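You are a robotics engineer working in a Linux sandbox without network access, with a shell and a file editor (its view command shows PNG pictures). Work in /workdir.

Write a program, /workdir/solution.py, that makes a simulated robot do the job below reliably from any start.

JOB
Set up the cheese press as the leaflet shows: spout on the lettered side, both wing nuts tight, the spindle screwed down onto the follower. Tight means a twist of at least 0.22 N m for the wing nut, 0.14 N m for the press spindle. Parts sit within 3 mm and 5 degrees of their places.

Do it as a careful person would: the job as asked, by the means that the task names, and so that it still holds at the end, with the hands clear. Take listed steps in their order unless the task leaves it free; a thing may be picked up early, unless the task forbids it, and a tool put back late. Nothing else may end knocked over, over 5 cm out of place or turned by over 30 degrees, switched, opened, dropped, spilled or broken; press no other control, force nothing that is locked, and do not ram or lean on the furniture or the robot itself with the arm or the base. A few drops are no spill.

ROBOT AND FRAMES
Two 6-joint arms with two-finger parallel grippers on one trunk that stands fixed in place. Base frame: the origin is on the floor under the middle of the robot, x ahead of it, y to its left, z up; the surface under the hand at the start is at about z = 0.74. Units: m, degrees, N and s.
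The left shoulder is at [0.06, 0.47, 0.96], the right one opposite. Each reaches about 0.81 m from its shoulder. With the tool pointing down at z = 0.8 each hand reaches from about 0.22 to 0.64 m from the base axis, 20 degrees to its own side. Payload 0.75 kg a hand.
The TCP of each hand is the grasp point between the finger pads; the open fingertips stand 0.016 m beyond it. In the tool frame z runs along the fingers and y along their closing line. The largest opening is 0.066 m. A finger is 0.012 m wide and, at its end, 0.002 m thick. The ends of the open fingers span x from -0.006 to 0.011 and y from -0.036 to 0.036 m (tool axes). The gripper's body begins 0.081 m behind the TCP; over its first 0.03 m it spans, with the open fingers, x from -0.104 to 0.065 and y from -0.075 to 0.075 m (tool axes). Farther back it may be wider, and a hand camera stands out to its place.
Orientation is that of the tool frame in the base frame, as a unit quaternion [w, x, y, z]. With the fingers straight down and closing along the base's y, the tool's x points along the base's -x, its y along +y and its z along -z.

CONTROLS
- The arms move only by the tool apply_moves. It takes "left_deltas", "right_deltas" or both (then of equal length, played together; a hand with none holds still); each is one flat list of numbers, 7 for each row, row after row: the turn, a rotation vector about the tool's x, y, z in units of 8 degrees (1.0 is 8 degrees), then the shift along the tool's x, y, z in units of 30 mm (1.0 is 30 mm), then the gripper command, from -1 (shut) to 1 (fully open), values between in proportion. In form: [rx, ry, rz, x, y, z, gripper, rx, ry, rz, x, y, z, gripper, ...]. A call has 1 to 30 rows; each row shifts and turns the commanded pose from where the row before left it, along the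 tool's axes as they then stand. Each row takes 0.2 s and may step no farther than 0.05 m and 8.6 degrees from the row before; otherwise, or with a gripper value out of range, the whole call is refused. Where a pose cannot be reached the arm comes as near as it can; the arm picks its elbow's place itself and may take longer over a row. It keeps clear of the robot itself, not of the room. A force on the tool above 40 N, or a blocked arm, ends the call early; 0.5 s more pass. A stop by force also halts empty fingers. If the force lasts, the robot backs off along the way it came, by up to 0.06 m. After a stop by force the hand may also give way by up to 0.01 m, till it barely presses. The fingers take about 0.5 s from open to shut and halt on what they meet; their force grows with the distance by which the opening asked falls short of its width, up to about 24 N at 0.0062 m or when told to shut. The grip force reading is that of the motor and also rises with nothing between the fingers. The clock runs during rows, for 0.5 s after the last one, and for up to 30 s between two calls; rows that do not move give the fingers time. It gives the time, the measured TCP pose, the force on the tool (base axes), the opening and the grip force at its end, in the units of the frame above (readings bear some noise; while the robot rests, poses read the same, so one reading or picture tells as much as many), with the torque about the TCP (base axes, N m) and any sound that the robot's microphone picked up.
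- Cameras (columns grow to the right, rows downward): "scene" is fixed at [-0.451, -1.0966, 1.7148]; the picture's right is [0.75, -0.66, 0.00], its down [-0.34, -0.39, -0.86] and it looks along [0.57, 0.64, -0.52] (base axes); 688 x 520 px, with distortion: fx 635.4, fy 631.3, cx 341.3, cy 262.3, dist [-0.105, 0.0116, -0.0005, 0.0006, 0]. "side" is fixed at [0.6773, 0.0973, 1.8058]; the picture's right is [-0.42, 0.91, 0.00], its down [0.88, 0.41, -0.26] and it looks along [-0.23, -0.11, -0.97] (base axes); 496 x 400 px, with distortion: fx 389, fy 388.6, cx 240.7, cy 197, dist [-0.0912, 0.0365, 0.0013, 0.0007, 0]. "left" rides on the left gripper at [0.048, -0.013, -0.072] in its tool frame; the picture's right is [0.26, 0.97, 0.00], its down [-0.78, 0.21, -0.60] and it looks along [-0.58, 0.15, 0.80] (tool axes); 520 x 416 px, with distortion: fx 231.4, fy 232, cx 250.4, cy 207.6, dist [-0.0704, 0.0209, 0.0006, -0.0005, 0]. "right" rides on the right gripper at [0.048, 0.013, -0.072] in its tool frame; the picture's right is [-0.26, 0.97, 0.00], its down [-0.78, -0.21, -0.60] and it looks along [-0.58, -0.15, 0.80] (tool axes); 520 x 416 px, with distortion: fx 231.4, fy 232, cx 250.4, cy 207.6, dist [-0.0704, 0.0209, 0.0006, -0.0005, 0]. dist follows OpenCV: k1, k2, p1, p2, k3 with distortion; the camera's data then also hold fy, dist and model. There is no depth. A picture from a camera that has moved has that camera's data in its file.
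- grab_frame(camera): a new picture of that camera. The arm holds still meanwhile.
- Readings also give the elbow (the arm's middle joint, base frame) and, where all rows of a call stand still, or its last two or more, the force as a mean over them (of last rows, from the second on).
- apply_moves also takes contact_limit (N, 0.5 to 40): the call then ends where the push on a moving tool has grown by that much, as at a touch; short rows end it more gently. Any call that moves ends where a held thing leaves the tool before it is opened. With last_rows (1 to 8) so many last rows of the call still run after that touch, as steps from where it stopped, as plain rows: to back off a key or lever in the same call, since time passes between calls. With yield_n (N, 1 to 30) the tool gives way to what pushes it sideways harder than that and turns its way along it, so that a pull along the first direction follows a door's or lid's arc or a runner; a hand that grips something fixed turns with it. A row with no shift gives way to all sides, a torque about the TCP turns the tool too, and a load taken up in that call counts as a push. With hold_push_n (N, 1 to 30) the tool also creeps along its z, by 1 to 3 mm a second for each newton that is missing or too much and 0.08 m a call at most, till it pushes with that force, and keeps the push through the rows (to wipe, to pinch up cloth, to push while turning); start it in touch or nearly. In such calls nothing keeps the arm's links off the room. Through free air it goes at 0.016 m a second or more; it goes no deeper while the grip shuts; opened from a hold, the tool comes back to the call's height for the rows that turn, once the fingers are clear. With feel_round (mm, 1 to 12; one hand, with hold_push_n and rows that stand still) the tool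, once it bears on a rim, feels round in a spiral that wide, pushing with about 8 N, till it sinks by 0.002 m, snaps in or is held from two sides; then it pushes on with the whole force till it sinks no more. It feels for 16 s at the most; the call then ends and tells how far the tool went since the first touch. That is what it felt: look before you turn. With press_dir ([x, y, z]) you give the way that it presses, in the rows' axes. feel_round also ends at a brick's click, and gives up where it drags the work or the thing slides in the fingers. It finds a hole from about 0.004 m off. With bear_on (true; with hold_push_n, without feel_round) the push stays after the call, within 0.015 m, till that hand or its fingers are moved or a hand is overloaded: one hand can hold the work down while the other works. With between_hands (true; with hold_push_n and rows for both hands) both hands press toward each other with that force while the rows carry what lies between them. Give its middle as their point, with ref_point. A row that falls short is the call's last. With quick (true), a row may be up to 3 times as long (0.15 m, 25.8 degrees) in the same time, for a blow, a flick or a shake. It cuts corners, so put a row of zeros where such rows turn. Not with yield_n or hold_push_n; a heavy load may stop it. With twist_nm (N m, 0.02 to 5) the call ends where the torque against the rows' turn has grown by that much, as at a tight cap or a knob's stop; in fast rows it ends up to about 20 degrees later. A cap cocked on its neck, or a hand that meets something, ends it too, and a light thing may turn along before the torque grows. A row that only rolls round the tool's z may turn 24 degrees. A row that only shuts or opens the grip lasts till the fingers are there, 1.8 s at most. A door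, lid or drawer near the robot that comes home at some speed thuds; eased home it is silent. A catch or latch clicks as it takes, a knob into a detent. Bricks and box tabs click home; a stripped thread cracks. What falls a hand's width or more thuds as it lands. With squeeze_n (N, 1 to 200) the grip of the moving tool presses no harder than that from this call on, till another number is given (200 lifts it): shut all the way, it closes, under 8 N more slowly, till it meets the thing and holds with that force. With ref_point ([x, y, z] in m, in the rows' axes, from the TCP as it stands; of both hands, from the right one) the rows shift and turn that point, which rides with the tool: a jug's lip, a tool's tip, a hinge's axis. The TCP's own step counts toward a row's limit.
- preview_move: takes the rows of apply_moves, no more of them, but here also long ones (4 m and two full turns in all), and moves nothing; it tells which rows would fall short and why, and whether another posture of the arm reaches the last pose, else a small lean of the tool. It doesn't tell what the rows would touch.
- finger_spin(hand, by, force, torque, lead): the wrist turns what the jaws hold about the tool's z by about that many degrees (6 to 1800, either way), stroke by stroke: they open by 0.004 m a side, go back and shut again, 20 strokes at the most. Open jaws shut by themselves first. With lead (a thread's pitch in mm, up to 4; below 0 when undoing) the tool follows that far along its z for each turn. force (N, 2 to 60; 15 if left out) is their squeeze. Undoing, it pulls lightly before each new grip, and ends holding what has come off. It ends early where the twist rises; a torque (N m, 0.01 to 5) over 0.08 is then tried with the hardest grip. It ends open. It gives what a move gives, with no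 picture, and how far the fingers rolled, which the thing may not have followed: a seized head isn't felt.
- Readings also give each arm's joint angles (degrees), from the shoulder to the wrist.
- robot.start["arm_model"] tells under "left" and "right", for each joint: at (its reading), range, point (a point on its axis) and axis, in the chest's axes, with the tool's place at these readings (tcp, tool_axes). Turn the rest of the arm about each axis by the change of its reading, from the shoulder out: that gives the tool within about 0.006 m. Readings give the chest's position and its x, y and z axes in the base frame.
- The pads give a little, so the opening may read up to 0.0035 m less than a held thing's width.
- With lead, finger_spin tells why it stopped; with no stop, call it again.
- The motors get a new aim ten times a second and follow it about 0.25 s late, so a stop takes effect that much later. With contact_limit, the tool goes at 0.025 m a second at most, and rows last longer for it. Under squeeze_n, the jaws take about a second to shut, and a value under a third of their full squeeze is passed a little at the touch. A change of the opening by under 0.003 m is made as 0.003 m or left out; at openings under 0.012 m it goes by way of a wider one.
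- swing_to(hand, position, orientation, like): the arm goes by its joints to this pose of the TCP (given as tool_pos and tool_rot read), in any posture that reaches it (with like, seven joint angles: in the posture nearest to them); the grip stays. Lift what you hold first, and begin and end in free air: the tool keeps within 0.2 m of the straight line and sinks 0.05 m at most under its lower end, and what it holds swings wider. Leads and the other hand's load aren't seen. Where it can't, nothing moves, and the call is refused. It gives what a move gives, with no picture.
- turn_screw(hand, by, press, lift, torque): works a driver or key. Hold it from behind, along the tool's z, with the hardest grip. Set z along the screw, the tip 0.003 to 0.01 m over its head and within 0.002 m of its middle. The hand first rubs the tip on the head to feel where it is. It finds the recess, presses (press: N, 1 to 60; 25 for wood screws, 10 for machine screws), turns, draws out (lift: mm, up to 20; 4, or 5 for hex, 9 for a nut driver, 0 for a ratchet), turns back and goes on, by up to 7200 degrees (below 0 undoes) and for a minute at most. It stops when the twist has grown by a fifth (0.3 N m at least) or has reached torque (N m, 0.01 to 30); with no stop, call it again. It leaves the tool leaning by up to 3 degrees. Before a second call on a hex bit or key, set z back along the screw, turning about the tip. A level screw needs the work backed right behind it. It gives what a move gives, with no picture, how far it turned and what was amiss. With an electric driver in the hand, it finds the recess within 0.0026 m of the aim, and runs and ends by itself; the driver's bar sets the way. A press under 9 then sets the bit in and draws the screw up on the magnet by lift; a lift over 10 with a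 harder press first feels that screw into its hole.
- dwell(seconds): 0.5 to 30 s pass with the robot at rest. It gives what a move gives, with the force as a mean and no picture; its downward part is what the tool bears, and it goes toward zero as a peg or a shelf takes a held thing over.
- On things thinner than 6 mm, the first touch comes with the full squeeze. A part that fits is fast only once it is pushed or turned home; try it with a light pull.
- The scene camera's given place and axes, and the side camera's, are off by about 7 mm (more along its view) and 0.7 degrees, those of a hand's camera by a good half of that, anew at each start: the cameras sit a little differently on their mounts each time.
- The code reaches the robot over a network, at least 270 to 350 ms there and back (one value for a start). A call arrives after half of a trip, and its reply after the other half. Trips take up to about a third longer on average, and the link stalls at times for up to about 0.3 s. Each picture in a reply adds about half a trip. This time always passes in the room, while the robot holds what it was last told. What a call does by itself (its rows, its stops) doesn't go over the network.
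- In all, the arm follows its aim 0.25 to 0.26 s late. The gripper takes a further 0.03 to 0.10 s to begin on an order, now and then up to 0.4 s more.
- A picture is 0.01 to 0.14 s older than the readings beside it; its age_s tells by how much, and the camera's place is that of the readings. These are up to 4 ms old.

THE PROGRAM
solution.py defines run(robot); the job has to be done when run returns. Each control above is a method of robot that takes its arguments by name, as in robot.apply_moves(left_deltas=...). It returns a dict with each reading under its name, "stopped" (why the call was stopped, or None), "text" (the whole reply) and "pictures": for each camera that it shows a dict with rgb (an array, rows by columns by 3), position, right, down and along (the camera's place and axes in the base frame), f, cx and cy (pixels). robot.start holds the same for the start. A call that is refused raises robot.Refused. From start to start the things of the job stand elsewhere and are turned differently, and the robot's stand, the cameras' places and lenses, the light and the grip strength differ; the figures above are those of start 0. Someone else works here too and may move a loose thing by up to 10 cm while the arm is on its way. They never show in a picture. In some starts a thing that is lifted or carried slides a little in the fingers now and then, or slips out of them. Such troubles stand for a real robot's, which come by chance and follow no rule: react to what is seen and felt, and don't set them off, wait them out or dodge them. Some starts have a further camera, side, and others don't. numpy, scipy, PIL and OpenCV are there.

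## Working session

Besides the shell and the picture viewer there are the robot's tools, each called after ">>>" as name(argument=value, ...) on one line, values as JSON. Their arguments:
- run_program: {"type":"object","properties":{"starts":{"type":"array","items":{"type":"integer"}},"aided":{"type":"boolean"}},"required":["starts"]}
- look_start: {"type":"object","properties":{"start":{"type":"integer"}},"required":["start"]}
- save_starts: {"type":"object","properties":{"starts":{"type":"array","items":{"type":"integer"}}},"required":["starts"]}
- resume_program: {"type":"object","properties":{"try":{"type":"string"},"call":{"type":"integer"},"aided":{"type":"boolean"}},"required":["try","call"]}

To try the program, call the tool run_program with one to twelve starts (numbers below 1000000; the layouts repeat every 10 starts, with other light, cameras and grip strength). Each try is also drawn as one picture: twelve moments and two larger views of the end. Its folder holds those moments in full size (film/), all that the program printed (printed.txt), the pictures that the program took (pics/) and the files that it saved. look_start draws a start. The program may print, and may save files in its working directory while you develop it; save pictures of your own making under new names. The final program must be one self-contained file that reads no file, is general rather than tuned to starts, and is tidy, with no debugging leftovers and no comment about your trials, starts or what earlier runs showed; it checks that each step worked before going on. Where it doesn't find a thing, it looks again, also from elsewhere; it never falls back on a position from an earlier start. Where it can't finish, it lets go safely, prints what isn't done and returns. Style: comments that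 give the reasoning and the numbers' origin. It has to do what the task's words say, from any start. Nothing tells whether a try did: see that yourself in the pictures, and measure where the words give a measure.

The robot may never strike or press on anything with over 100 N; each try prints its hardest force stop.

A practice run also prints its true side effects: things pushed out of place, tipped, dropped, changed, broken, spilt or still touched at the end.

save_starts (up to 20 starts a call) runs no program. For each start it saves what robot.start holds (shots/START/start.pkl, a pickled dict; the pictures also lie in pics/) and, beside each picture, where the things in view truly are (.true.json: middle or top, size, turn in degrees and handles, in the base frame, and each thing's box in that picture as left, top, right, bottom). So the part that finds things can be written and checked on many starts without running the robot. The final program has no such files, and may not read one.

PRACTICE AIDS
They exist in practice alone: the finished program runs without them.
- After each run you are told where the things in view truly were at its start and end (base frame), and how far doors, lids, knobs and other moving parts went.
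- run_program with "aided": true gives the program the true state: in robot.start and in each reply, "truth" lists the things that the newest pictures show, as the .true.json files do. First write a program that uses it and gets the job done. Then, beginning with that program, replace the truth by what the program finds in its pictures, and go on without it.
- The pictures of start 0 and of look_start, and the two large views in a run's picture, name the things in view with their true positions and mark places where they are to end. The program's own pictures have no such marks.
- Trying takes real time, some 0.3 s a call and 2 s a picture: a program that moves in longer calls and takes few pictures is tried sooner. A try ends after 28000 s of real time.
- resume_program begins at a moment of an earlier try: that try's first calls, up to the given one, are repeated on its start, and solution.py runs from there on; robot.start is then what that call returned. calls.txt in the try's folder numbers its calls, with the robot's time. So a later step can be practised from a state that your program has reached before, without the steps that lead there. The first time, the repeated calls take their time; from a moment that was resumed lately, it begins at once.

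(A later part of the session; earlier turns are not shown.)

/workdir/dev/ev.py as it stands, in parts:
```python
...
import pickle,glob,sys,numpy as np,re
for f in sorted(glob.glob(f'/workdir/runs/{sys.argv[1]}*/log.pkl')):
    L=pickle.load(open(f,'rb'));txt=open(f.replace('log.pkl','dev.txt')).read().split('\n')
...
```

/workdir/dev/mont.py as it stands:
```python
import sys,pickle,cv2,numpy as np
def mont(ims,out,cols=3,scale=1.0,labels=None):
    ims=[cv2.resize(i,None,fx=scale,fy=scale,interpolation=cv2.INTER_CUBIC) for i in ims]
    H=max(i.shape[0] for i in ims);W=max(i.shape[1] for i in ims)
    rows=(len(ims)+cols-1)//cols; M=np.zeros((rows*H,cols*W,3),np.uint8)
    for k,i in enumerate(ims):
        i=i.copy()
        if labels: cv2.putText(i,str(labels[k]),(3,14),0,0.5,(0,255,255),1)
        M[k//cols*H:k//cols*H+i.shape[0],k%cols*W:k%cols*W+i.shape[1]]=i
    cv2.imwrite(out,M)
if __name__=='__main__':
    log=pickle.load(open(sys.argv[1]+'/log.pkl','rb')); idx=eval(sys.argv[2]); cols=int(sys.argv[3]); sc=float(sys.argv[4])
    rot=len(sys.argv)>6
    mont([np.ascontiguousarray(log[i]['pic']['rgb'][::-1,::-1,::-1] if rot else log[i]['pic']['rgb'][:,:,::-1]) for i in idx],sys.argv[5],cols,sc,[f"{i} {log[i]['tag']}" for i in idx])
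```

View /workdir/runs/022_start47/film.png

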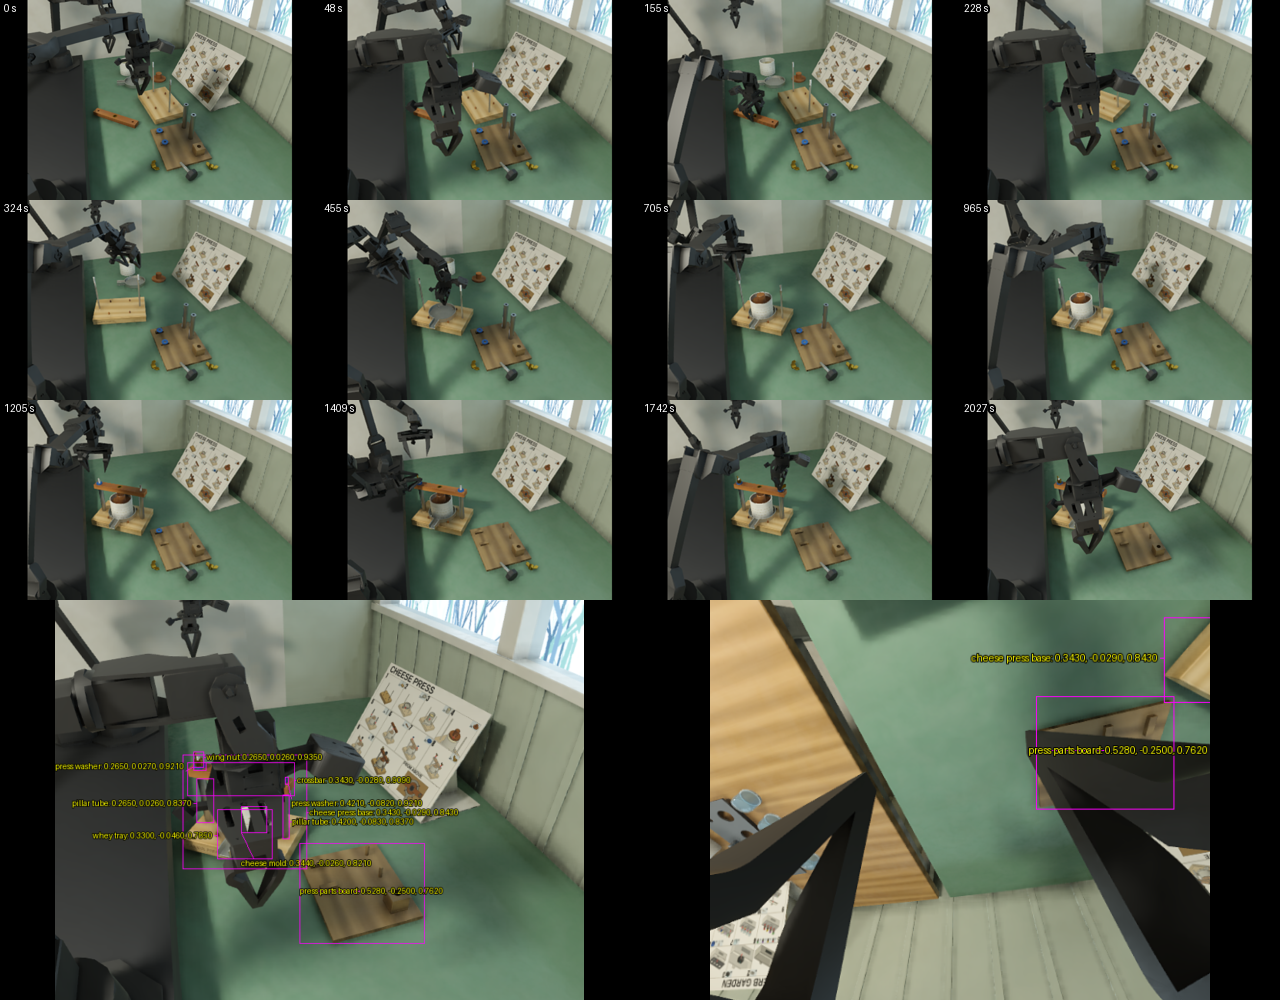

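```bash
cd /workdir; cat dev/seg.sh; cat runs/022_start47/printed.txt | head; ls runs/022_start47; sh dev/seg.sh 022_start47 847 914 "look" 200
```

```text
#!/bin/sh
# seg.sh run a b [grep -v pattern]
awk -F'[][]' -v a=$2 -v b=$3 '$2+0>=a && $2+0<=b' /workdir/runs/$1*/dev.txt | grep -v "${4:-look \|  press}" | sed 's/  */ /g; s/\[ /[/g; s/ \]/]/g; s/STOPPED apply_moves stopped//; s/; the commanded.*//' | cut -c1-${5:-170}
bar.state
calls.txt
dev.txt
filled.state
film
film.png
found.state
log.pkl
mold.state
near.state
nearleft.state
nut1.state
nuts.state
o
pics
printed.txt
snaps.pkl
solution.py
spindle.state
survey.state
tray.state
tube1.state
tubes.state
washer1.state
washers.state
[847] located 0.7678571428571429 [-0.4 -0.2 2.] [0.5 0.5 45.6] TRUE [0.42, -0.084] z183-206 yaw-169 tilt0
[847] t 1799.9
[847] CHECKPOINT nuts call 847
[849] TAKE spindle right lean 5 [4.3508 37.6619 93.0321 8.3513 50.681 -105.6323]
[863] took 0.041 [-0. -0.5 -3.2] [-1. -0.6 0.3]
[871] at spindle 192.5 [0.1 -1.9 0.2] 0.041 TRUE [0.345, -0.029] z191-266 yaw-140 tilt0
[874] at spindle 181.7 [-0.6 -0.1 1.8] 0.041 TRUE [0.344, -0.028] z180-255 yaw-140 tilt0
[874] peck [0.8 0.2 0.7] [-0. 0.1 -0.3]
[875] press [-1.4 -0.3 16.7] 0 [0.2 1.1 2.4] 0.041
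[876] press [-1. 0.3 6.5] 0 [-0.5 0.1 2.6] 0.041
[877] press [-0.6 0.3 -0.4] 0.2 [0.6 -0.1 2.] 0.041
[879] at spindle 154.8 [0.6 -0.1 2.] 0.041 TRUE [0.343, -0.028] z153-229 yaw-139 tilt2
[879] pressed [-0.4 0.6 -24.2] [0. 0.1 0.4]
[887] located 0.6923076923076923 [0.1 0.3 10.5] [-0.3 0.2 8.7] TRUE [0.343, -0.028] z153-227 yaw-139 tilt0
[894] stroke 69.1 [1.1 1.2 0.3] [0.44 -0.21 0.01] 0.0385 [0.4 1. 216. TRUE [0.343, -0.028] z153-227 yaw144 tilt0
[895] stroke 69.4 [-1.3 0.2 0.3] [-0.04 -0.13 0.03] 0.0389 [-2.7 1.5 215.1 TRUE [0.343, -0.028] z152-226 yaw-35 tilt0
[896] stroke 69.2 [-4.7 -5.6 -0.5] [0.45 -0.25 0.07] 0.04 [-1. 1.2 216.1 TRUE [0.343, -0.028] z151-225 yaw145 tilt0
[897] stroke 69.3 [-2.1 -2.9 -1.1] [0.15 -0.09 0.01] 0.04 [-1.6 1.4 216.2 TRUE [0.343, -0.028] z150-224 yaw-34 tilt0
[898] stroke 69.3 [-0.8 -1.4 -0.4] [0.2 -0.01 0.05] 0.04 [-1.1 1.3 215.9 TRUE [0.343, -0.028] z149-223 yaw146 tilt0
[899] stroke 69.2 [0.1 -0.2 0.7] [0.05 0.11 0.04] 0.04 [-1.6 1.5 215.4 TRUE [0.343, -0.028] z148-222 yaw-34 tilt0
[900] stroke 69.3 [-0.9 -1.8 -0.9] [0.13 0.06 0.04] 0.04 [-1.2 1.2 216.7 TRUE [0.343, -0.028] z147-221 yaw146 tilt0
[901] stroke 69.6 [2.2 1.5 0.1] [-0.03 0.11 0.01] 0.04 [-1. 1.2 216.4 TRUE [0.343, -0.028] z146-221 yaw-34 tilt0
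[902] stroke 69.3 [0.7 1.9 0.7] [-0.35 0.08 0.07] 0.04 [-1.5 1.3 217. TRUE [0.343, -0.028] z146-220 yaw147 tilt0
[903] stroke 69.4 [0.7 0.2 0.2] [-0.19 0.07 0.04] 0.04 [-0.8 1.2 216.7 TRUE [0.343, -0.028] z145-219 yaw-33 tilt0
[904] stroke 69.1 [3.4 4.9 1.2] [-0.33 0.05 0.06] 0.04 [-1.4 1.3 215.6 TRUE [0.343, -0.028] z144-218 yaw147 tilt0
[905] stroke 69.1 [1.4 2.6 2.1] [-0.42 0.09 0.05] 0.04 [-1. 1.3 217.2 TRUE [0.343, -0.028] z143-217 yaw-33 tilt0
[906]  in row 21 (right hand): the torque grew by the amount asked
[906] stroke -13.5 [1.1 3. 2.5] [-0.1 0.11 -0.25] 0.04 [-0.9 1.4 218.7 TRUE [0.343, -0.028] z143-217 yaw-131 tilt0
[907] step -13.5 [3.8 4.8 5.2] [-0.23 0.22 0.27] 0.04
[908] step -9.2 [-3.1 -6.8 -0.2] [0.19 -0.17 0.28] 0.04
[913] located 0.7552447552447552 [0. 0.2 0.7] [-0.3 0.1 13.3] TRUE [0.343, -0.028] z142-217 yaw-135 tilt0
[913] t 2017.8
[913] CHECKPOINT spindle call 913
[913] ALL DONE
[914] end 2759 s real 308 cpu
```

```bash
cd /workdir; python3 - <<'E'
import pickle,re,glob,collections
c=collections.Counter()
for f in sorted(glob.glob('runs/022_*/log.pkl')):
    for i,(n,k,r) in enumerate(pickle.load(open(f,'rb'))):
        m=re.search(r'(?i)(sound|hear|microph)[^\n]*',r.get('text',''))
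        if m: print(f[5:16],i+1,m.group(0)[:80])
E
sh dev/seg.sh 022_start40 264 345 "look" 150
```

```text
022_start44 741 heard: thud
[264] at follower 98.1 [2.5 -4. -1.6] 0.0661 TRUE [0.356, -0.042] z97-142 yaw121 tilt0
[264] seated follower [-0.3 2.2 0.8] [-1.6 0.3 73.1] TRUE [0.356, -0.042] z97-142 yaw121 tilt0
[264] t 586.6
[264] CHECKPOINT filled call 264
[264] t 586.6
[264] CHECKPOINT near call 264
[266] TAKE tube right lean 2 [17.8817 49.5989 61.5156 3.926 65.9385 -40.5474]
[279] took 0.0188 [0.7 0. 2.2] [-0. 0. -0.]
[288] at tube 213.9 [5.3 12.1 2.1] 0.0188 TRUE [0.278, 0.011] z214-339 yaw-84 tilt1
[291] at tube 208.6 [4.3 11.3 2.5] 0.0188 TRUE [0.279, 0.011] z208-333 yaw-84 tilt1
[291] peck [1.1 1.7 0.8] [2.3 -1.1 -0.1]
[294] at tube 207.9 [5.5 12.5 1.7] 0.0188 TRUE [0.28, 0.009] z208-333 yaw-84 tilt1
[294] peck [1. -3.1 0.1] [-0.2 -0.3 -0.1]
[297] at tube 205.6 [6.7 14. 2.1] 0.0188 TRUE [0.277, 0.012] z206-331 yaw-84 tilt1
[297] peck [-1.7 -0.1 -2.2] [-0.2 -0.3 -0.]
[300] at tube 208.3 [5.6 13.3 2.2] 0.0188 TRUE [0.28, 0.011] z208-333 yaw-84 tilt2
[300] peck [1.6 -0.5 0.5] [-0.3 -0.3 -0.2]
[303] at tube 207.9 [6.4 13.3 1.8] 0.0188 TRUE [0.278, 0.011] z208-333 yaw-84 tilt1
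[303] peck [-0.8 -0. 0.1] [-0.2 -0.5 0.]
[304] press [-0.1 -0.4 108.3] 2.8 [4.6 9.7 5.2] 0.0188
[305] press [-0.2 -0.8 108.3] 7.0 [-0.1 0.4 1.4] 0.0188
[306] press [-0.2 -1. 108.2] 11.2 [-3.4 -7.9 0.5] 0.0188
[307] press [-0. -0.9 108.1] 15.3 [-4.2 -8.6 5.9] 0.0188
[308] press [-0. -0.9 108.1] 19.5 [-2.9 -5.7 11.5] 0.0188
[309] press [-0. -1. 107.9] 23.6 [-1.7 -3.6 16.2] 0.0188
[310] press [0.2 -1.1 107.5] 27.6 [-0.3 -0.1 24.7] 0.0188
[311] press [0.2 -0.6 97.6] 26.8 [0.9 2.4 19.6] 0.0185
[312] press [0.4 -0.5 86.7] 25.5 [2.9 4.7 20.4] 0.0185
[313] press [0.5 0.3 77.7] 25.2 [-0.1 1.1 20.2] 0.0185
[314] press [0.3 0.2 69.7] 25.4 [2.4 7.2 28.4] 0.0185
[315]  in row 3 (right hand): the force on the tool passed its limit at 40 N (the readings are from after the stop)
[315] press [0.2 0.3 69.7] 29.5 [-4. -8. -3.9] 0.0185
[317] at tube 166.8 [-4. -8. -3.9] 0.0185 TRUE [0.278, 0.01] z167-292 yaw-77 tilt2
[317] pressed [-0.6 0.3 -39.] [-0. -0.3 0.2]
[323] at tube 167.7 [0.7 3.5 0.9] 0.0661 TRUE [0.278, 0.01] z167-292 yaw-77 tilt2
[329] press [0.1 -1.2 134.5] 4.2 [3.5 7.1 9.1] 0.0118
[330] press [-0.1 -1.4 134.3] 8.3 [-0.6 0.5 4.9] 0.0118
[331] press [-0.6 -2.1 134.3] 12.5 [-1.8 -4.1 5.5] 0.0118
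[332] press [-0.6 -2. 134.2] 16.6 [2.2 3.5 17.5] 0.0118
[333] press [-0.6 -1.9 134.1] 20.8 [-2.3 -5.3 13.9] 0.0118
[334] press [-0.5 -1.9 134.] 25.0 [-1.6 -4.4 18.8] 0.0118
[335] press [-0.7 -1.6 133.1] 28.7 [-2.5 -5.7 20.4] 0.0118
[336] press [-0.7 -1.6 132.9] 32.8 [1.2 -0.2 27.4] 0.0118
[341] at tube 166.3 [-0.2 1.2 0.3] 0.0661 TRUE [0.277, 0.01] z166-291 yaw-77 tilt2
[341] seated tube [0.1 0.7 131.] [1.6 -1.9 59.9] TRUE [0.277, 0.01] z166-291 yaw-77 tilt2
[341] TROUBLE the tube sits 131.0 mm off
```

```bash
cd /workdir; cat > dev/pr.py <<'E'
# pr.py RUN kind : compact press histories
import sys,re,glob
for d in sorted(glob.glob(f'/workdir/runs/{sys.argv[1]}*')):
    print('==',d[-7:]);cur=None;out=[]
    for l in open(d+'/dev.txt'):
        m=re.match(r'\[(\d+)\] TAKE (\w+) (\w+) lean (\d+)',l)
        if m:
            cur=m[2]
            if cur==sys.argv[2]: out.append(f'\n[{m[1]}] lean{m[4]}')
        if cur!=sys.argv[2]: continue
        f=lambda s:[float(x) for x in s.split()]
        m=re.search(r'  press \[(.*?)\] (\S+) \[(.*?)\]',l)
        if m: out.append(f'{f(m[1])[2]:.0f}:{float(m[2]):.0f}/{f(m[3])[2]:.0f}')
        m=re.search(r'(pressed|seated \w+|took \S+) \[(.*?)\] \[(.*?)\]',l)
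        if m: out.append(f'{m[1][:4].upper()}({",".join(m[2].split())};{",".join(m[3].split()[:2])};T{last if m[1][0]!="t" else ""})'+'\n   '*(m[1][0]!='t'))
        m=re.search(r'TRUE.* z(\d+)-.*tilt(\d+)',l)
        if m: last=f'z{m[1]} t{m[2]}'
        if 'peck' in l: out.append('.')
    print(' '.join(out).replace('. .','..').replace('. .','..'))
E
python3 dev/pr.py 022_start4[1-7] tube
```

```text
== start41

[294] lean2 TOOK(0.8,-0.,3.;-0.,-0.;T) .. 106:1/-2 103:4/8 101:6/5 99:10/11 95:12/8 89:13/9 80:12/10 72:12/11 61:11/10 51:10/11 39:8/10 29:7/10 17:5/10 10:6/10 2:6/10 -1:6/10 PRES(1.,-0.4,-110.3;0.2,-0.3;Tz96 t0)
    58:2/11 53:4/10 45:4/8 36:4/11 27:3/11 20:4/17 20:8/24 5:5/12 1:7/20 1:10/27 SEAT(0.7,0.2,-1.1;-0.1,-0.3;Tz35 t0)
    
[366] lean4 TOOK(2.9,-0.1,3.6;-0.1,0.7;T) . 109:1/3 106:4/5 103:6/6 102:10/9 99:13/8 92:14/8 87:15/12 77:14/8 68:14/12 58:13/11 48:12/11 40:12/10 32:12/11 24:12/11 16:12/11 8:12/11 -0:12/11 PRES(0.3,-0.3,-109.;0.6,0.4;Tz96 t1)
    58:2/11 51:2/12 46:4/11 39:5/12 32:5/12 23:4/12 14:4/11 5:4/12 2:6/19 2:10/22 SEAT(-0.3,0.8,0.5;0.1,-0.4;Tz35 t0)
   
== start42

[334] lean2 TOOK(0.6,-0.1,3.2;-0.4,0.4;T) . 109:2/-5 106:4/5 103:7/10 99:9/10 94:11/10 90:13/9 82:13/10 75:14/11 70:15/21 69:19/26 69:23/29 48:16/11 30:11/15 19:10/10 8:8/9 -2:7/9 PRES(0.8,0.6,-110.9;-0.1,0.2;Tz94 t1)
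    59:2/9 53:4/10 48:5/10 40:5/11 31:5/12 21:4/11 11:3/10 2:3/14 3:7/20 SEAT(0.5,0.3,0.9;0.2,0.1;Tz35 t0)
    
[406] lean4 TOOK(1.2,0.1,3.9;-0.6,0.7;T) .. 107:3/6 106:6/7 103:10/9 101:12/12 98:15/8 90:15/6 82:16/11 72:15/11 62:14/11 50:13/12 39:11/12 27:10/10 18:10/10 11:10/10 3:10/11 -1:10/11 PRES(0.4,-0.,-109.8;0.1,0.2;Tz95 t0)
    63:4/8 63:8/7 62:12/11 60:16/14 51:15/11 41:14/11 31:14/12 20:13/12 8:11/12 2:12/21 2:17/26 SEAT(-0.5,-0.8,1.2;-0.5,0.2;Tz35 t1)
   
== start43

[415] lean2 TOOK(0.9,0.,2.6;0.,0.;T) ........ 109:4/5 109:8/9 109:12/12 109:16/8 109:20/19 109:24/16 109:28/20 PRES(-2.6,-0.5,0.1;0.6,0.3;Tz205 t2)
    ........ 109:3/5 106:5/7 104:8/5 101:11/13 98:14/8 95:17/13 87:17/13 79:17/14 69:16/13 62:17/20 58:19/25 51:20/21 44:20/23 32:18/19 21:17/18 10:16/18 -1:14/16 PRES(-0.7,-0.8,-110.1;-0.8,0.1;Tz95 t1)
    59:3/13 52:4/14 47:5/14 37:4/11 27:4/13 18:4/14 10:3/15 2:4/18 2:8/26 SEAT(0.2,0.9,0.8;0.5,-0.1;Tz35 t1)
    
[540] lean4 TOOK(2.1,0.3,6.6;-1.1,1.7;T) .. 107:2/4 105:5/4 102:8/11 102:12/11 99:15/14 93:16/12 85:16/13 76:16/14 68:16/13 56:14/13 44:13/12 31:10/12 22:10/12 15:11/13 7:11/12 -1:11/12 PRES(0.8,-0.2,-110.6;0.2,-0.4;Tz96 t1)
    59:2/5 56:5/12 51:6/12 45:8/13 34:6/11 24:6/12 14:5/12 6:5/13 2:7/19 2:11/25 SEAT(0.4,0.,0.5;0.2,0.2;Tz35 t0)
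   
== start44

[300] lean2 TOOK(1.6,0.1,3.1;-0.2,-0.5;T) ...... 106:2/4 105:6/6 103:9/7 103:13/9 102:17/10 98:19/10 91:19/11 83:19/12 72:17/12 62:16/11 51:14/11 40:12/10 34:13/11 26:13/11 18:13/10 11:13/11 3:13/11 -1:13/9 PRES(1.7,0.9,-110.8;0.2,-0.6;Tz95 t1)
    63:4/9 62:8/5 61:12/9 57:14/8 53:16/11 43:14/11 34:13/12 25:13/11 16:12/11 8:12/11 1:12/13 1:16/20 SEAT(0.3,0.,0.3;-0.2,-0.3;Tz35 t0)
    
[391] lean4 TOOK(3.1,0.,6.;-0.7,1.2;T) ........ 108:3/4 104:6/7 104:10/7 102:13/5 101:16/10 94:17/9 86:17/11 74:16/9 64:14/11 54:13/10 42:12/10 32:10/10 24:10/10 15:10/10 8:10/10 -0:10/10 PRES(0.9,1.1,-109.3;0.8,-0.8;Tz96 t1)
    54:1/10 47:2/10 40:3/10 31:2/10 22:2/11 12:1/10 4:1/10 2:4/20 2:8/25 SEAT(0.3,0.6,0.7;-0.,-0.2;Tz35 t0)
   
== start45

[337] lean0 TOOK(-0.6,0.,2.4;-0.,-0.;T) .. 105:0/7 102:2/9 99:3/10 96:4/8 94:7/11 91:9/11 86:8/12 82:9/10 77:9/11 73:10/10 69:10/9 65:11/12 60:11/10 55:10/11 51:11/12 46:11/10 42:11/10 38:12/11 32:11/10 27:11/10 23:12/11 19:12/11 14:12/12 10:12/11 5:12/11 1:13/11 -2:12/12 PRES(0.,-0.8,-111.;0.1,0.2;Tz94 t0)
    58:2/10 55:4/11 53:7/13 49:7/11 44:7/12 40:7/13 36:8/13 31:8/12 27:9/12 22:9/12 17:8/12 12:7/12 6:7/12 2:8/12 1:10/23 1:15/25 SEAT(0.5,-0.2,0.9;-0.7,0.;Tz35 t1)
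    
[426] lean2 TOOK(1.6,-0.4,2.5;0.,1.1;T) ........ 108:4/6 107:7/1 105:10/0 104:14/14 102:17/11 101:21/15 94:21/15 87:22/16 79:22/18 69:21/18 59:20/17 48:18/19 48:22/30 48:26/36 PRES(0.1,-0.3,-61.;0.8,-0.1;Tz144 t2)
    112:4/4 112:8/8 112:12/9 112:17/12 112:21/14 108:23/16 104:25/17 96:25/20 84:23/20 71:21/18 59:19/18 46:16/17 36:15/18 25:14/17 16:13/17 7:13/18 2:14/21 2:18/29 SEAT(-0.3,0.9,1.1;0.5,-0.3;Tz35 t1)
   
== start46

[364] lean0 TOOK(-0.1,-0.,2.1;0.,-0.;T) .... 105:0/9 102:2/13 100:5/13 99:8/13 94:9/15 88:10/16 83:10/14 78:11/15 71:10/15 66:10/15 60:11/15 55:12/16 54:15/26 54:19/30 54:23/30 40:18/17 28:14/16 25:16/24 22:18/26 14:17/17 5:15/15 -2:14/15 PRES(0.4,0.2,-111.2;0.3,-0.4;Tz93 t0)
    60:3/13 58:6/14 56:9/13 54:11/17 49:12/17 45:14/17 40:15/17 36:16/20 30:16/19 24:16/18 22:18/27 22:23/33 22:27/36 22:31/-1 SEAT(0.7,0.6,20.6;-0.1,-0.9;Tz55 t1)
    21:4/14 18:6/14 13:7/13 9:8/15 4:9/15 1:11/21 1:15/28 SEAT(0.8,0.8,0.8;-0.1,-0.8;Tz35 t1)
    
[472] lean4 TOOK(3.7,-0.1,4.2;-0.4,2.5;T) ... 107:3/5 106:6/9 105:10/7 104:14/6 102:17/12 101:21/18 98:23/20 89:23/20 81:23/21 70:22/19 58:21/17 46:19/19 34:18/20 24:17/20 15:16/20 6:16/18 -1:16/19 PRES(0.7,0.4,-110.5;-0.7,0.3;Tz95 t0)
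    62:3/6 62:7/8 62:12/5 61:16/17 61:20/15 60:24/22 56:26/20 50:27/22 40:26/22 33:27/21 22:26/24 21:29/37 SEAT(0.9,-0.1,19.7;0.2,-0.6;Tz55 t1)
    21:4/11 21:8/16 20:12/18 15:13/20 10:15/20 2:15/20 1:19/30 SEAT(0.7,0.2,0.1;0.3,-0.4;Tz35 t0)
   
== start47

[295] lean4 TOOK(-1.,0.2,3.6;-0.8,0.5;T) .. 110:3/1 107:6/8 106:10/9 105:13/8 102:16/10 102:20/18 98:23/16 94:25/21 86:25/20 75:24/20 64:23/21 53:21/20 42:20/21 31:18/21 22:18/20 11:17/20 3:17/20 -0:18/20 PRES(1.1,-0.5,-108.6;0.,0.7;Tz96 t1)
    63:4/7 63:8/8 63:13/12 63:17/16 63:21/20 63:25/19 63:29/21 58:31/23 SEAT(0.7,-0.,55.8;0.5,-0.8;Tz90 t1)
    58:4/6 58:8/6 57:12/8 58:16/9 57:20/18 57:24/21 56:28/25 55:32/22 SEAT(0.6,0.1,52.;0.7,-0.8;Tz86 t1)
    54:4/10 54:8/16 54:12/19 52:16/23 49:18/20 46:21/25 41:23/25 29:21/26 12:17/22 2:16/29 2:20/38 SEAT(0.7,0.4,0.9;0.1,-0.2;Tz35 t0)
    
[417] lean6 TOOK(4.2,-0.5,5.7;0.6,0.7;T) ........ 107:2/5 106:6/6 105:10/6 105:14/10 101:16/10 96:18/13 88:18/14 80:19/15 69:18/13 58:17/15 47:15/15 36:14/16 26:14/15 18:14/15 10:14/16 1:14/15 -1:14/15 PRES(0.6,0.4,-109.7;-0.,0.3;Tz96 t1)
    62:4/7 62:8/9 62:12/14 62:17/13 60:20/18 52:20/14 46:21/17 37:21/17 27:20/18 14:18/17 6:18/17 1:20/24 1:24/29 SEAT(0.2,0.8,0.6;0.6,-0.4;Tz35 t1)
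   
```

```bash
cd /workdir/dev; cat oc.py; python3 oc.py 022_start40 "[302,303,316,317,322,323]" 3 0.9; grep -E "^\[(30[23]|31[67]|32[23])\] look" ../runs/022_start40/dev.txt
```

```text
# oc.py run a b cols scale [kind size]: overlays of the looks between two calls, cropped round a kind of thing
from devlib import *
run=os.path.basename(glob.glob(f'/workdir/runs/{sys.argv[1]}*')[0]);S=snaps(run)
calls=eval(sys.argv[2]);cols=int(sys.argv[3]);sc=float(sys.argv[4]);kind=sys.argv[5] if len(sys.argv)>5 else None;size=int(sys.argv[6]) if len(sys.argv)>6 else 60
L=pickle.load(open(f'/workdir/runs/{run}/log.pkl','rb'));out=[]
for s in S:
    if s['call'] in calls:
        v=snap_view(s);raw=cv2.imread(s['file'])
        if kind:
            c=[t for t in s['things'] if t[0]==kind];h=[t for t in c if t[2] in('left','right')]
            t=(h or [min(c,key=lambda t:norm(t[1][:3,3]-s['hand'][:3,3]))])[0];uv=v.project(place(t[1],SHAPES[kind].middle)).round().astype(int)
            x0,y0=np.clip(uv-size,0,v.size-2*size)
        else: x0=y0=0
        im=raw[y0:y0+2*size,x0:x0+2*size] if kind else raw;im=cv2.resize(im,None,fx=sc,fy=sc,interpolation=cv2.INTER_CUBIC)
        B=[(SHAPES[n],P) for n,P,_ in s['things'] if n!='tip']
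        for n,P,_ in s['things']:
            if n=='leaflet': continue
            for p in v.outline(SHAPES[n],P,[b for b in B if b[1] is not P and not(n=='tip' and b[0] is SHAPES['base'])])[1]:
                q=((p-[x0,y0]+.5)*sc-.5).round().astype(int);cv2.circle(im,tuple(map(int,q)),1 if sc>1.5 else 0,(0,0,255) if n==kind else (255,255,0) if n=='tip' else (0,255,0),-1)
        cv2.putText(im,f"{s['call']} {s['side'][0]}",(3,14),0,.5,(0,255,255),1);out.append(im)
mont(out,'/workdir/v/o.png',cols,1)
[302] look 107 left  bas78 boa89 tra73 mol58 fol51 tip82 tub58
[303] look 108 right  bas98 boa91 tra86 mol47 fol69
[316] look 109 left  bas73 boa91 tra74 mol58 fol45 tub93
[317] look 110 right  bas91 tra87 mol48 fol72
[322] look 111 left  bas82 boa91 tra74 mol59 fol48 tub82
[323] look 112 right  bas95 boa85 tra80 mol66 fol62 tub93
```

View /workdir/v/o.png

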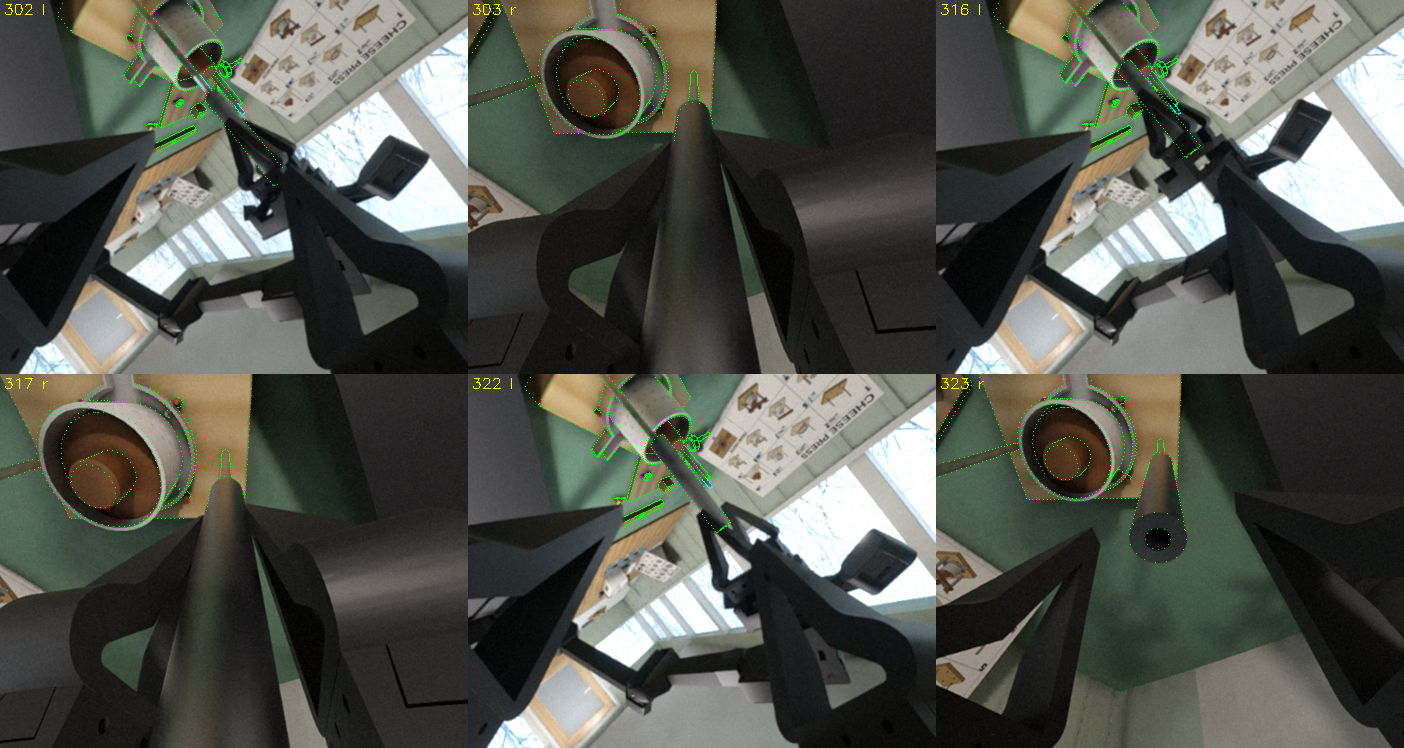

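```bash
cd /workdir; sh dev/seg.sh 022_start41 498 600 "look" 130 | head -70
```

```text
[498] at crossbar 158.9 [-2.4 -3.8 -3.4] 0.066 TRUE [0.353, -0.055] z159-180 yaw-32 tilt0
[498] seated crossbar [-1.1 -1.5 -0.1] [-0.5 0.2 180.] TRUE [0.353, -0.055] z159-180 yaw-32 tilt0
[498] t 949.5
[498] CHECKPOINT bar call 498
[500] TAKE washer right lean 0 [19.4634 36.1728 93.3602 2.0266 50.9597 13.5738]
[510] took 0.0247 [0.3 -0. -0.1] [-0. -1.3 -0.]
[517] at washer 216.2 [-4.2 -4.2 -3.4] 0.0247 TRUE [0.433, -0.103] z216-221 yaw51 tilt0
[520] at washer 211.3 [7.4 6.8 1.5] 0.0247 TRUE [0.435, -0.102] z211-216 yaw51 tilt1
[520] peck [1.2 1.5 3.1] [0.6 0.2 -0.2]
[523] at washer 212.9 [8.6 7.4 1.7] 0.0247 TRUE [0.435, -0.102] z213-217 yaw51 tilt1
[523] peck [0.6 1.3 4.8] [1.1 -0.2 0.1]
[526] at washer 205.1 [7.4 6.9 4.1] 0.0247 TRUE [0.431, -0.106] z205-210 yaw51 tilt0
[526] peck [-3. -2.4 -3.] [0.3 0.2 -0.2]
[529] at washer 210.7 [8.8 7.9 1.3] 0.0247 TRUE [0.434, -0.1] z211-215 yaw51 tilt1
[529] peck [0.5 3.6 2.6] [0.7 -0. 0.2]
[532] at washer 205.2 [7.5 6.4 3.7] 0.0247 TRUE [0.433, -0.11] z205-210 yaw51 tilt0
[532] peck [-0.3 -6. -2.9] [-0.1 0.3 -0.3]
[535] at washer 210.1 [8.6 8.5 2.] 0.0247 TRUE [0.435, -0.1] z210-214 yaw51 tilt1
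[535] peck [1.7 4.1 1.9] [0.6 -0. 0.]
[538] at washer 210.0 [8.2 7.7 0.8] 0.0247 TRUE [0.435, -0.103] z210-214 yaw51 tilt1
[538] peck [0.9 0.8 1.8] [0.9 -0. -0.3]
[541] at washer 205.2 [8.1 8.4 2.8] 0.0247 TRUE [0.431, -0.106] z205-210 yaw51 tilt0
[541] peck [-3.2 -2.6 -2.9] [0.2 0.4 -0.1]
[542] press [-3.4 -1.8 23.5] 4.1 [0.3 -1.2 4.3] 0.0247
[543] press [-2.7 -1.1 23.4] 8.3 [-2. -1.5 6.7] 0.0247
[545] at washer 205.3 [-2. -1.5 6.7] 0.0247 TRUE [0.433, -0.104] z205-210 yaw51 tilt1
[545] pressed [-0.9 -0.4 -0.8] [0.5 -0.3 -0.2]
[549] at washer 210.2 [7.7 8.5 2.] 0.0247 TRUE [0.438, -0.102] z210-214 yaw51 tilt1
[549] peck [4.3 1.9 2.1] [0.7 0. -0.1]
[552] at washer 208.5 [9.2 8.5 2.7] 0.0247 TRUE [0.434, -0.102] z208-213 yaw51 tilt1
[552] peck [0.3 1.5 0.4] [0.8 -0.2 -0.1]
[555] at washer 205.7 [10.1 8.5 1.5] 0.0247 TRUE [0.436, -0.104] z206-210 yaw51 tilt1
[555] peck [2.3 -0.4 -2.4] [0.6 0.1 -0.1]
[558] at washer 211.2 [8.8 8. 1.9] 0.0247 TRUE [0.435, -0.103] z211-215 yaw51 tilt1
[558] peck [1.4 0.2 3.1] [0.9 -0.3 -0.2]
[559] press [-1.7 -0.5 26.2] 2.4 [6.4 6.1 1.8] 0.0247
[560] press [-1.9 -0.4 23.7] 5.3 [4.5 4.9 6.5] 0.0247
[561] press [-1.8 -0.4 23.7] 9.5 [-6.1 -5.9 3.9] 0.0247
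[563] at washer 205.3 [-6.1 -5.9 3.9] 0.0247 TRUE [0.435, -0.103] z205-210 yaw51 tilt1
[563] pressed [1.1 0.5 -0.8] [0.8 -0.3 -0.2]
[567] at washer 205.9 [8.8 8.6 1.4] 0.0246 TRUE [0.435, -0.102] z206-210 yaw50 tilt1
[567] peck [1. 1.6 -2.3] [0.9 -0. -0.5]
[570] at washer 209.1 [7.2 6.7 1.2] 0.0246 TRUE [0.433, -0.101] z209-214 yaw51 tilt1
[570] peck [-0.9 2.3 0.9] [0.7 -0.2 -0.2]
[573] at washer 206.8 [6.1 6.6 -0.2] 0.0246 TRUE [0.435, -0.103] z207-211 yaw51 tilt1
[573] peck [1.4 0.9 -1.4] [0.8 0.1 -0.3]
[576] at washer 211.8 [7.6 9. 0.5] 0.0246 TRUE [0.433, -0.101] z212-216 yaw51 tilt1
[576] peck [-0.8 2.4 3.6] [1.4 -0.2 -0.3]
[579] at washer 205.2 [8.2 8.7 1.5] 0.0246 TRUE [0.435, -0.104] z205-210 yaw51 tilt1
[579] peck [1.2 -0.4 -3.] [0.9 0. -0.1]
[582] at washer 207.6 [8.1 7.6 1.7] 0.0246 TRUE [0.434, -0.102] z207-212 yaw51 tilt1
[582] peck [0.1 1.5 -0.6] [0.6 0.1 -0.3]
[583] press [-1.6 -0.1 23.6] 3.0 [8.1 6.9 5.6] 0.0246
[584] press [-1.5 -0.1 23.5] 7.2 [-3.2 -2.4 5.] 0.0246
[586] at washer 205.5 [-3.2 -2.4 5.] 0.0246 TRUE [0.434, -0.101] z205-210 yaw51 tilt1
[586] pressed [0.5 2. -0.7] [0.8 -0.7 -0.2]
[590] at washer 208.0 [9.1 8.5 1.3] 0.0246 TRUE [0.434, -0.102] z208-212 yaw50 tilt1
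[590] peck [-0.1 1.1 -0.2] [1. 0. -0.3]
[593] at washer 211.8 [8.9 8.6 1.7] 0.0246 TRUE [0.432, -0.102] z212-216 yaw51 tilt1
[593] peck [-1.6 1. 3.6] [1. -0.2 -0.2]
[594] press [-2.5 -0.9 28.4] 3.3 [-3.7 -2.7 -1.2] 0.0246
[595] press [-2.5 -0.9 24.8] 5.6 [-6.2 -6.1 -2.4] 0.0246
[596] press [-0.9 0.5 23.6] 9.1 [-4.3 -4.4 4.2] 0.0246
[598] at washer 205.3 [-4.3 -4.4 4.2] 0.0246 TRUE [0.433, -0.101] z205-210 yaw51 tilt1
[598] pressed [-0.5 2.1 -0.9] [0.6 -0.5 -0.2]
```

```bash
cd /workdir/dev; cat lag.py; cat calls.py; sed -n 1,200p devlib.py | head -70
```

```text
from devlib import *
run=glob.glob(f'/workdir/runs/{sys.argv[1]}*')[0];L=pickle.load(open(run+'/log.pkl','rb'));a,b=int(sys.argv[2]),int(sys.argv[3])
st=pickle.load(open(f'/workdir/shots/{run.split("start")[1]}/start.pkl','rb'));C={h:rpose(st,h) for h in('left','right')}
for i,(n,k,r) in enumerate(L[:b]):
    if n!='apply_moves': continue
    h='left' if 'left_deltas' in k else 'right';C[h]=after_rows(C[h],k[h+'_deltas'])[-1];M=rpose(r,h)
    if r['stopped']: C[h]=M
    if i>=a:
        q=joint_angles(h,M);c=joint_angles(h,C[h]);print(i+1,h[0],q.round(1),'q-cmd',None if c is None else (q-c).round(2),'cmd-meas mm',(twist_between(M,C[h])[:3]*1000).round(1),r[h+'_wrist_force'],r[h+'_ft_torque'])
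from devlib import *
run=glob.glob(f'/workdir/runs/{sys.argv[1]}*')[0];L=pickle.load(open(run+'/log.pkl','rb'));a,b=int(sys.argv[2]),int(sys.argv[3]);last={}
for i,(n,k,r) in enumerate(L[:b]):
    h='left' if 'left_deltas' in k or k.get('hand')=='left' else 'right'
    if n=='grab_frame':
        if i>=a: print(i+1,'pic',k['camera'])
        continue
    M=rpose(r,h)
    if i>=a and h in last:
        q=joint_angles(h,M);q0=joint_angles(h,last[h]);s=''
        if n=='apply_moves':
            W=after_rows(last[h],k[h+'_deltas']);s=f"rows {len(W)} cmd {(twist_between(last[h],W[-1])[:3]*1000).round(1)} peak {max([(twist_between(last[h],w)[:3]*1000).round(1) for w in W],key=norm)}"
        t=twist_between(last[h],M)
        print(i+1,n[:5],h[0],s,'moved',(t[:3]*1000).round(1),np.degrees(t[3:]).round(1),'F',r[h+'_wrist_force'],'Tz',r[h+'_ft_torque'][2],'gap',r[h+'_finger_gap'],{x:y for x,y in k.items() if 'deltas' not in x and x!='squeeze_n'} or '',(r['stopped'] or '')[:40])
    for h in('left','right'): last[h]=rpose(r,h)
import sys,pickle,time,glob,json,os
sys.path.insert(0,'/workdir/dev')
for _f in sorted(glob.glob('/workdir/src/*.py')): exec(compile(open(_f).read(),_f,'exec'))
exec(open('/workdir/dev/draw.py').read())
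from mont import mont
np.set_printoptions(precision=4, suppress=True, linewidth=200)
def load_pic(png):
    d=json.load(open(png[:-4]+'.json')); d['rgb']=np.ascontiguousarray(cv2.imread(png)[:,:,::-1]); return d
def run_pics(run): return [f for f in sorted(glob.glob(f'/workdir/runs/{run}/pics/*.png'),key=lambda f:int(os.path.basename(f).split('_')[0])) if not os.path.basename(f).startswith('000')]
def rpose(r,h):
    M=shift(r[h+'_tool_pos']);M[:3,:3]=Rotation.from_quat(np.roll(r[h+'_tool_rot'],-1)).as_matrix();return M
def after_rows(M,d):
    out=[]
    for row in np.reshape(d,(-1,7)):
        M=M@nudged(np.eye(4),np.r_[row[3:6]*.03,np.radians(row[:3]*8)]);out.append(M)
    return out
class FakeRobot: pass
def run_truth(run):
    L=pickle.load(open(f'/workdir/runs/{run}/log.pkl','rb'));T={}
    for n,k,r in L:
        for t in r.get('truth') or []: T.setdefault((t['name'],tuple(np.round(t['centre'],2))),t)
    return list(T.values())
def snaps(run):
    run=os.path.basename(glob.glob(f'/workdir/runs/{run}*')[0]);S=pickle.load(open(f'/workdir/runs/{run}/snaps.pkl','rb'))
    F=run_pics(run);F=F[len(F)-sum(n=='grab_frame' for n,_,_ in pickle.load(open(f'/workdir/runs/{run}/log.pkl','rb'))):]
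    for k,s in enumerate(S): s['file']=F[s.get('grab',k+1)-1]
    return S
def snap_view(s):
    v=View(load_pic(s['file']),Thing('cam',None,None,s['camera']));v.cover(fingers_shape(round(s['gap'],3)),s['hand']);return v
def fit_shape(make,par,free,data,prior=spread(2,2),rounds=(4,3,3,2,2,1.5,1.5),psig=.002):
    """data: list of [view,pose,blockers]; refines the poses in place and returns the parameters"""
    par=dict(par)
    for reach in rounds:
        sh=make(**par).done();alt=[make(**{**par,k:par[k]+1e-6}).done() for k in free];n=len(free);H=np.eye(n)/psig**2;g=np.zeros(n);keep=[];Q=[]
        for d in data:
            v,M,bl=d[:3];eye=place(inv(M),v.eye);L=sh.rounded(*sh.outline(eye),eye);P,uv,nr=v.outline(sh,M,bl)
            if len(P)<10: continue
            idx=cKDTree(place(M,L)).query(P)[1];A=[]
            for a in alt:
                La=a.rounded(*a.outline(eye),eye);A.append(((v.project(place(M,La[idx]))-uv)*nr).sum(1)*1e6 if len(La)==len(L) else np.zeros(len(P)))
            A=np.array(A).T.reshape(len(P),n);B=np.einsum('ni,nij->nj',nr,v.flow(P,M[:3,3]));o,c=v.nearest_edges(uv,nr,reach)
            w=np.clip(c/.1,0,1)*(c>.03)/(1+(o/(.3*reach))**2)**2;Hb=np.linalg.inv(B.T@(B*w[:,None])+np.diag(1/prior**2));C=B.T@(A*w[:,None]);gb=B.T@(w*o)
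            H+=A.T@(A*w[:,None])-C.T@Hb@C;g+=A.T@(w*o)-C.T@Hb@gb;keep.append((d,Hb,C,gb));Q.append(np.mean((abs(o)<1)&(c>.03)))
        st=np.linalg.solve(H,g) if n else np.zeros(0)
        for k,x in zip(free,st): par[k]+=x
        for d,Hb,C,gb in keep: d[1]=nudged(d[1],Hb@(gb-C@st))
    print({k:round(float(par[k]),5) for k in free},'sd',np.sqrt(np.diag(np.linalg.inv(H))).round(5),'Q',np.round(Q,2));return par
def show(data,sh,out,cols=3,s=3,size=(600,460)):
    ims=[]
    for d in data:
        v,M,bl=d[:3];im=cv2.resize(np.clip(v.image[:,:,::-1]*1.3,0,255).astype(np.uint8),None,fx=s,fy=s,interpolation=cv2.INTER_CUBIC);P,uv,nr=v.outline(sh,M,bl)
        if not len(P): continue
        o,c=v.nearest_edges(uv,nr,2)
        for p,ok in zip(uv,(abs(o)<1)&(c>.03)): cv2.circle(im,tuple(((p+.5)*s*16-8).round().astype(int)),20,(0,255,0) if ok else (0,0,255),-1,cv2.LINE_AA,4)
        ims.append(cv2.getRectSubPix(im,size,tuple(np.clip(np.median(uv,0)*s,np.array(size)/2,np.array(im.shape[1::-1])-np.array(size)/2))))
    mont(ims,out,cols)
def gather(kind,runs,make,every=1,minq=.5,minp=40,test=lambda s,t:True):
    data=[]
    for run in runs:
        for s in snaps(run)[::every]:
            for i,t in enumerate(s['things']):
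                if t[0]==kind and s['fits'].get(i,0)>minq and test(s,t):
                    v=snap_view(s);bl=[(SHAPES[o[0]],o[1]) for o in s['things'] if o is not t]
                    f=v.fit(make().done(),t[1],np.diag(spread(1,1)**2),bl);v.maps={}
                    if f.points>minp and f.quality>minq: data.append([v,nudged(t[1],f.twist),bl])
    return data
def defaults(make): return dict(zip(make.__code__.co_varnames,make.__defaults__))
def say(*a): print(*a)
def err(a,b):
    t=twist_between(a,b);return f'{(t[:3]*1000).round(1)} {np.degrees(t[3:]).round(1)}'
```

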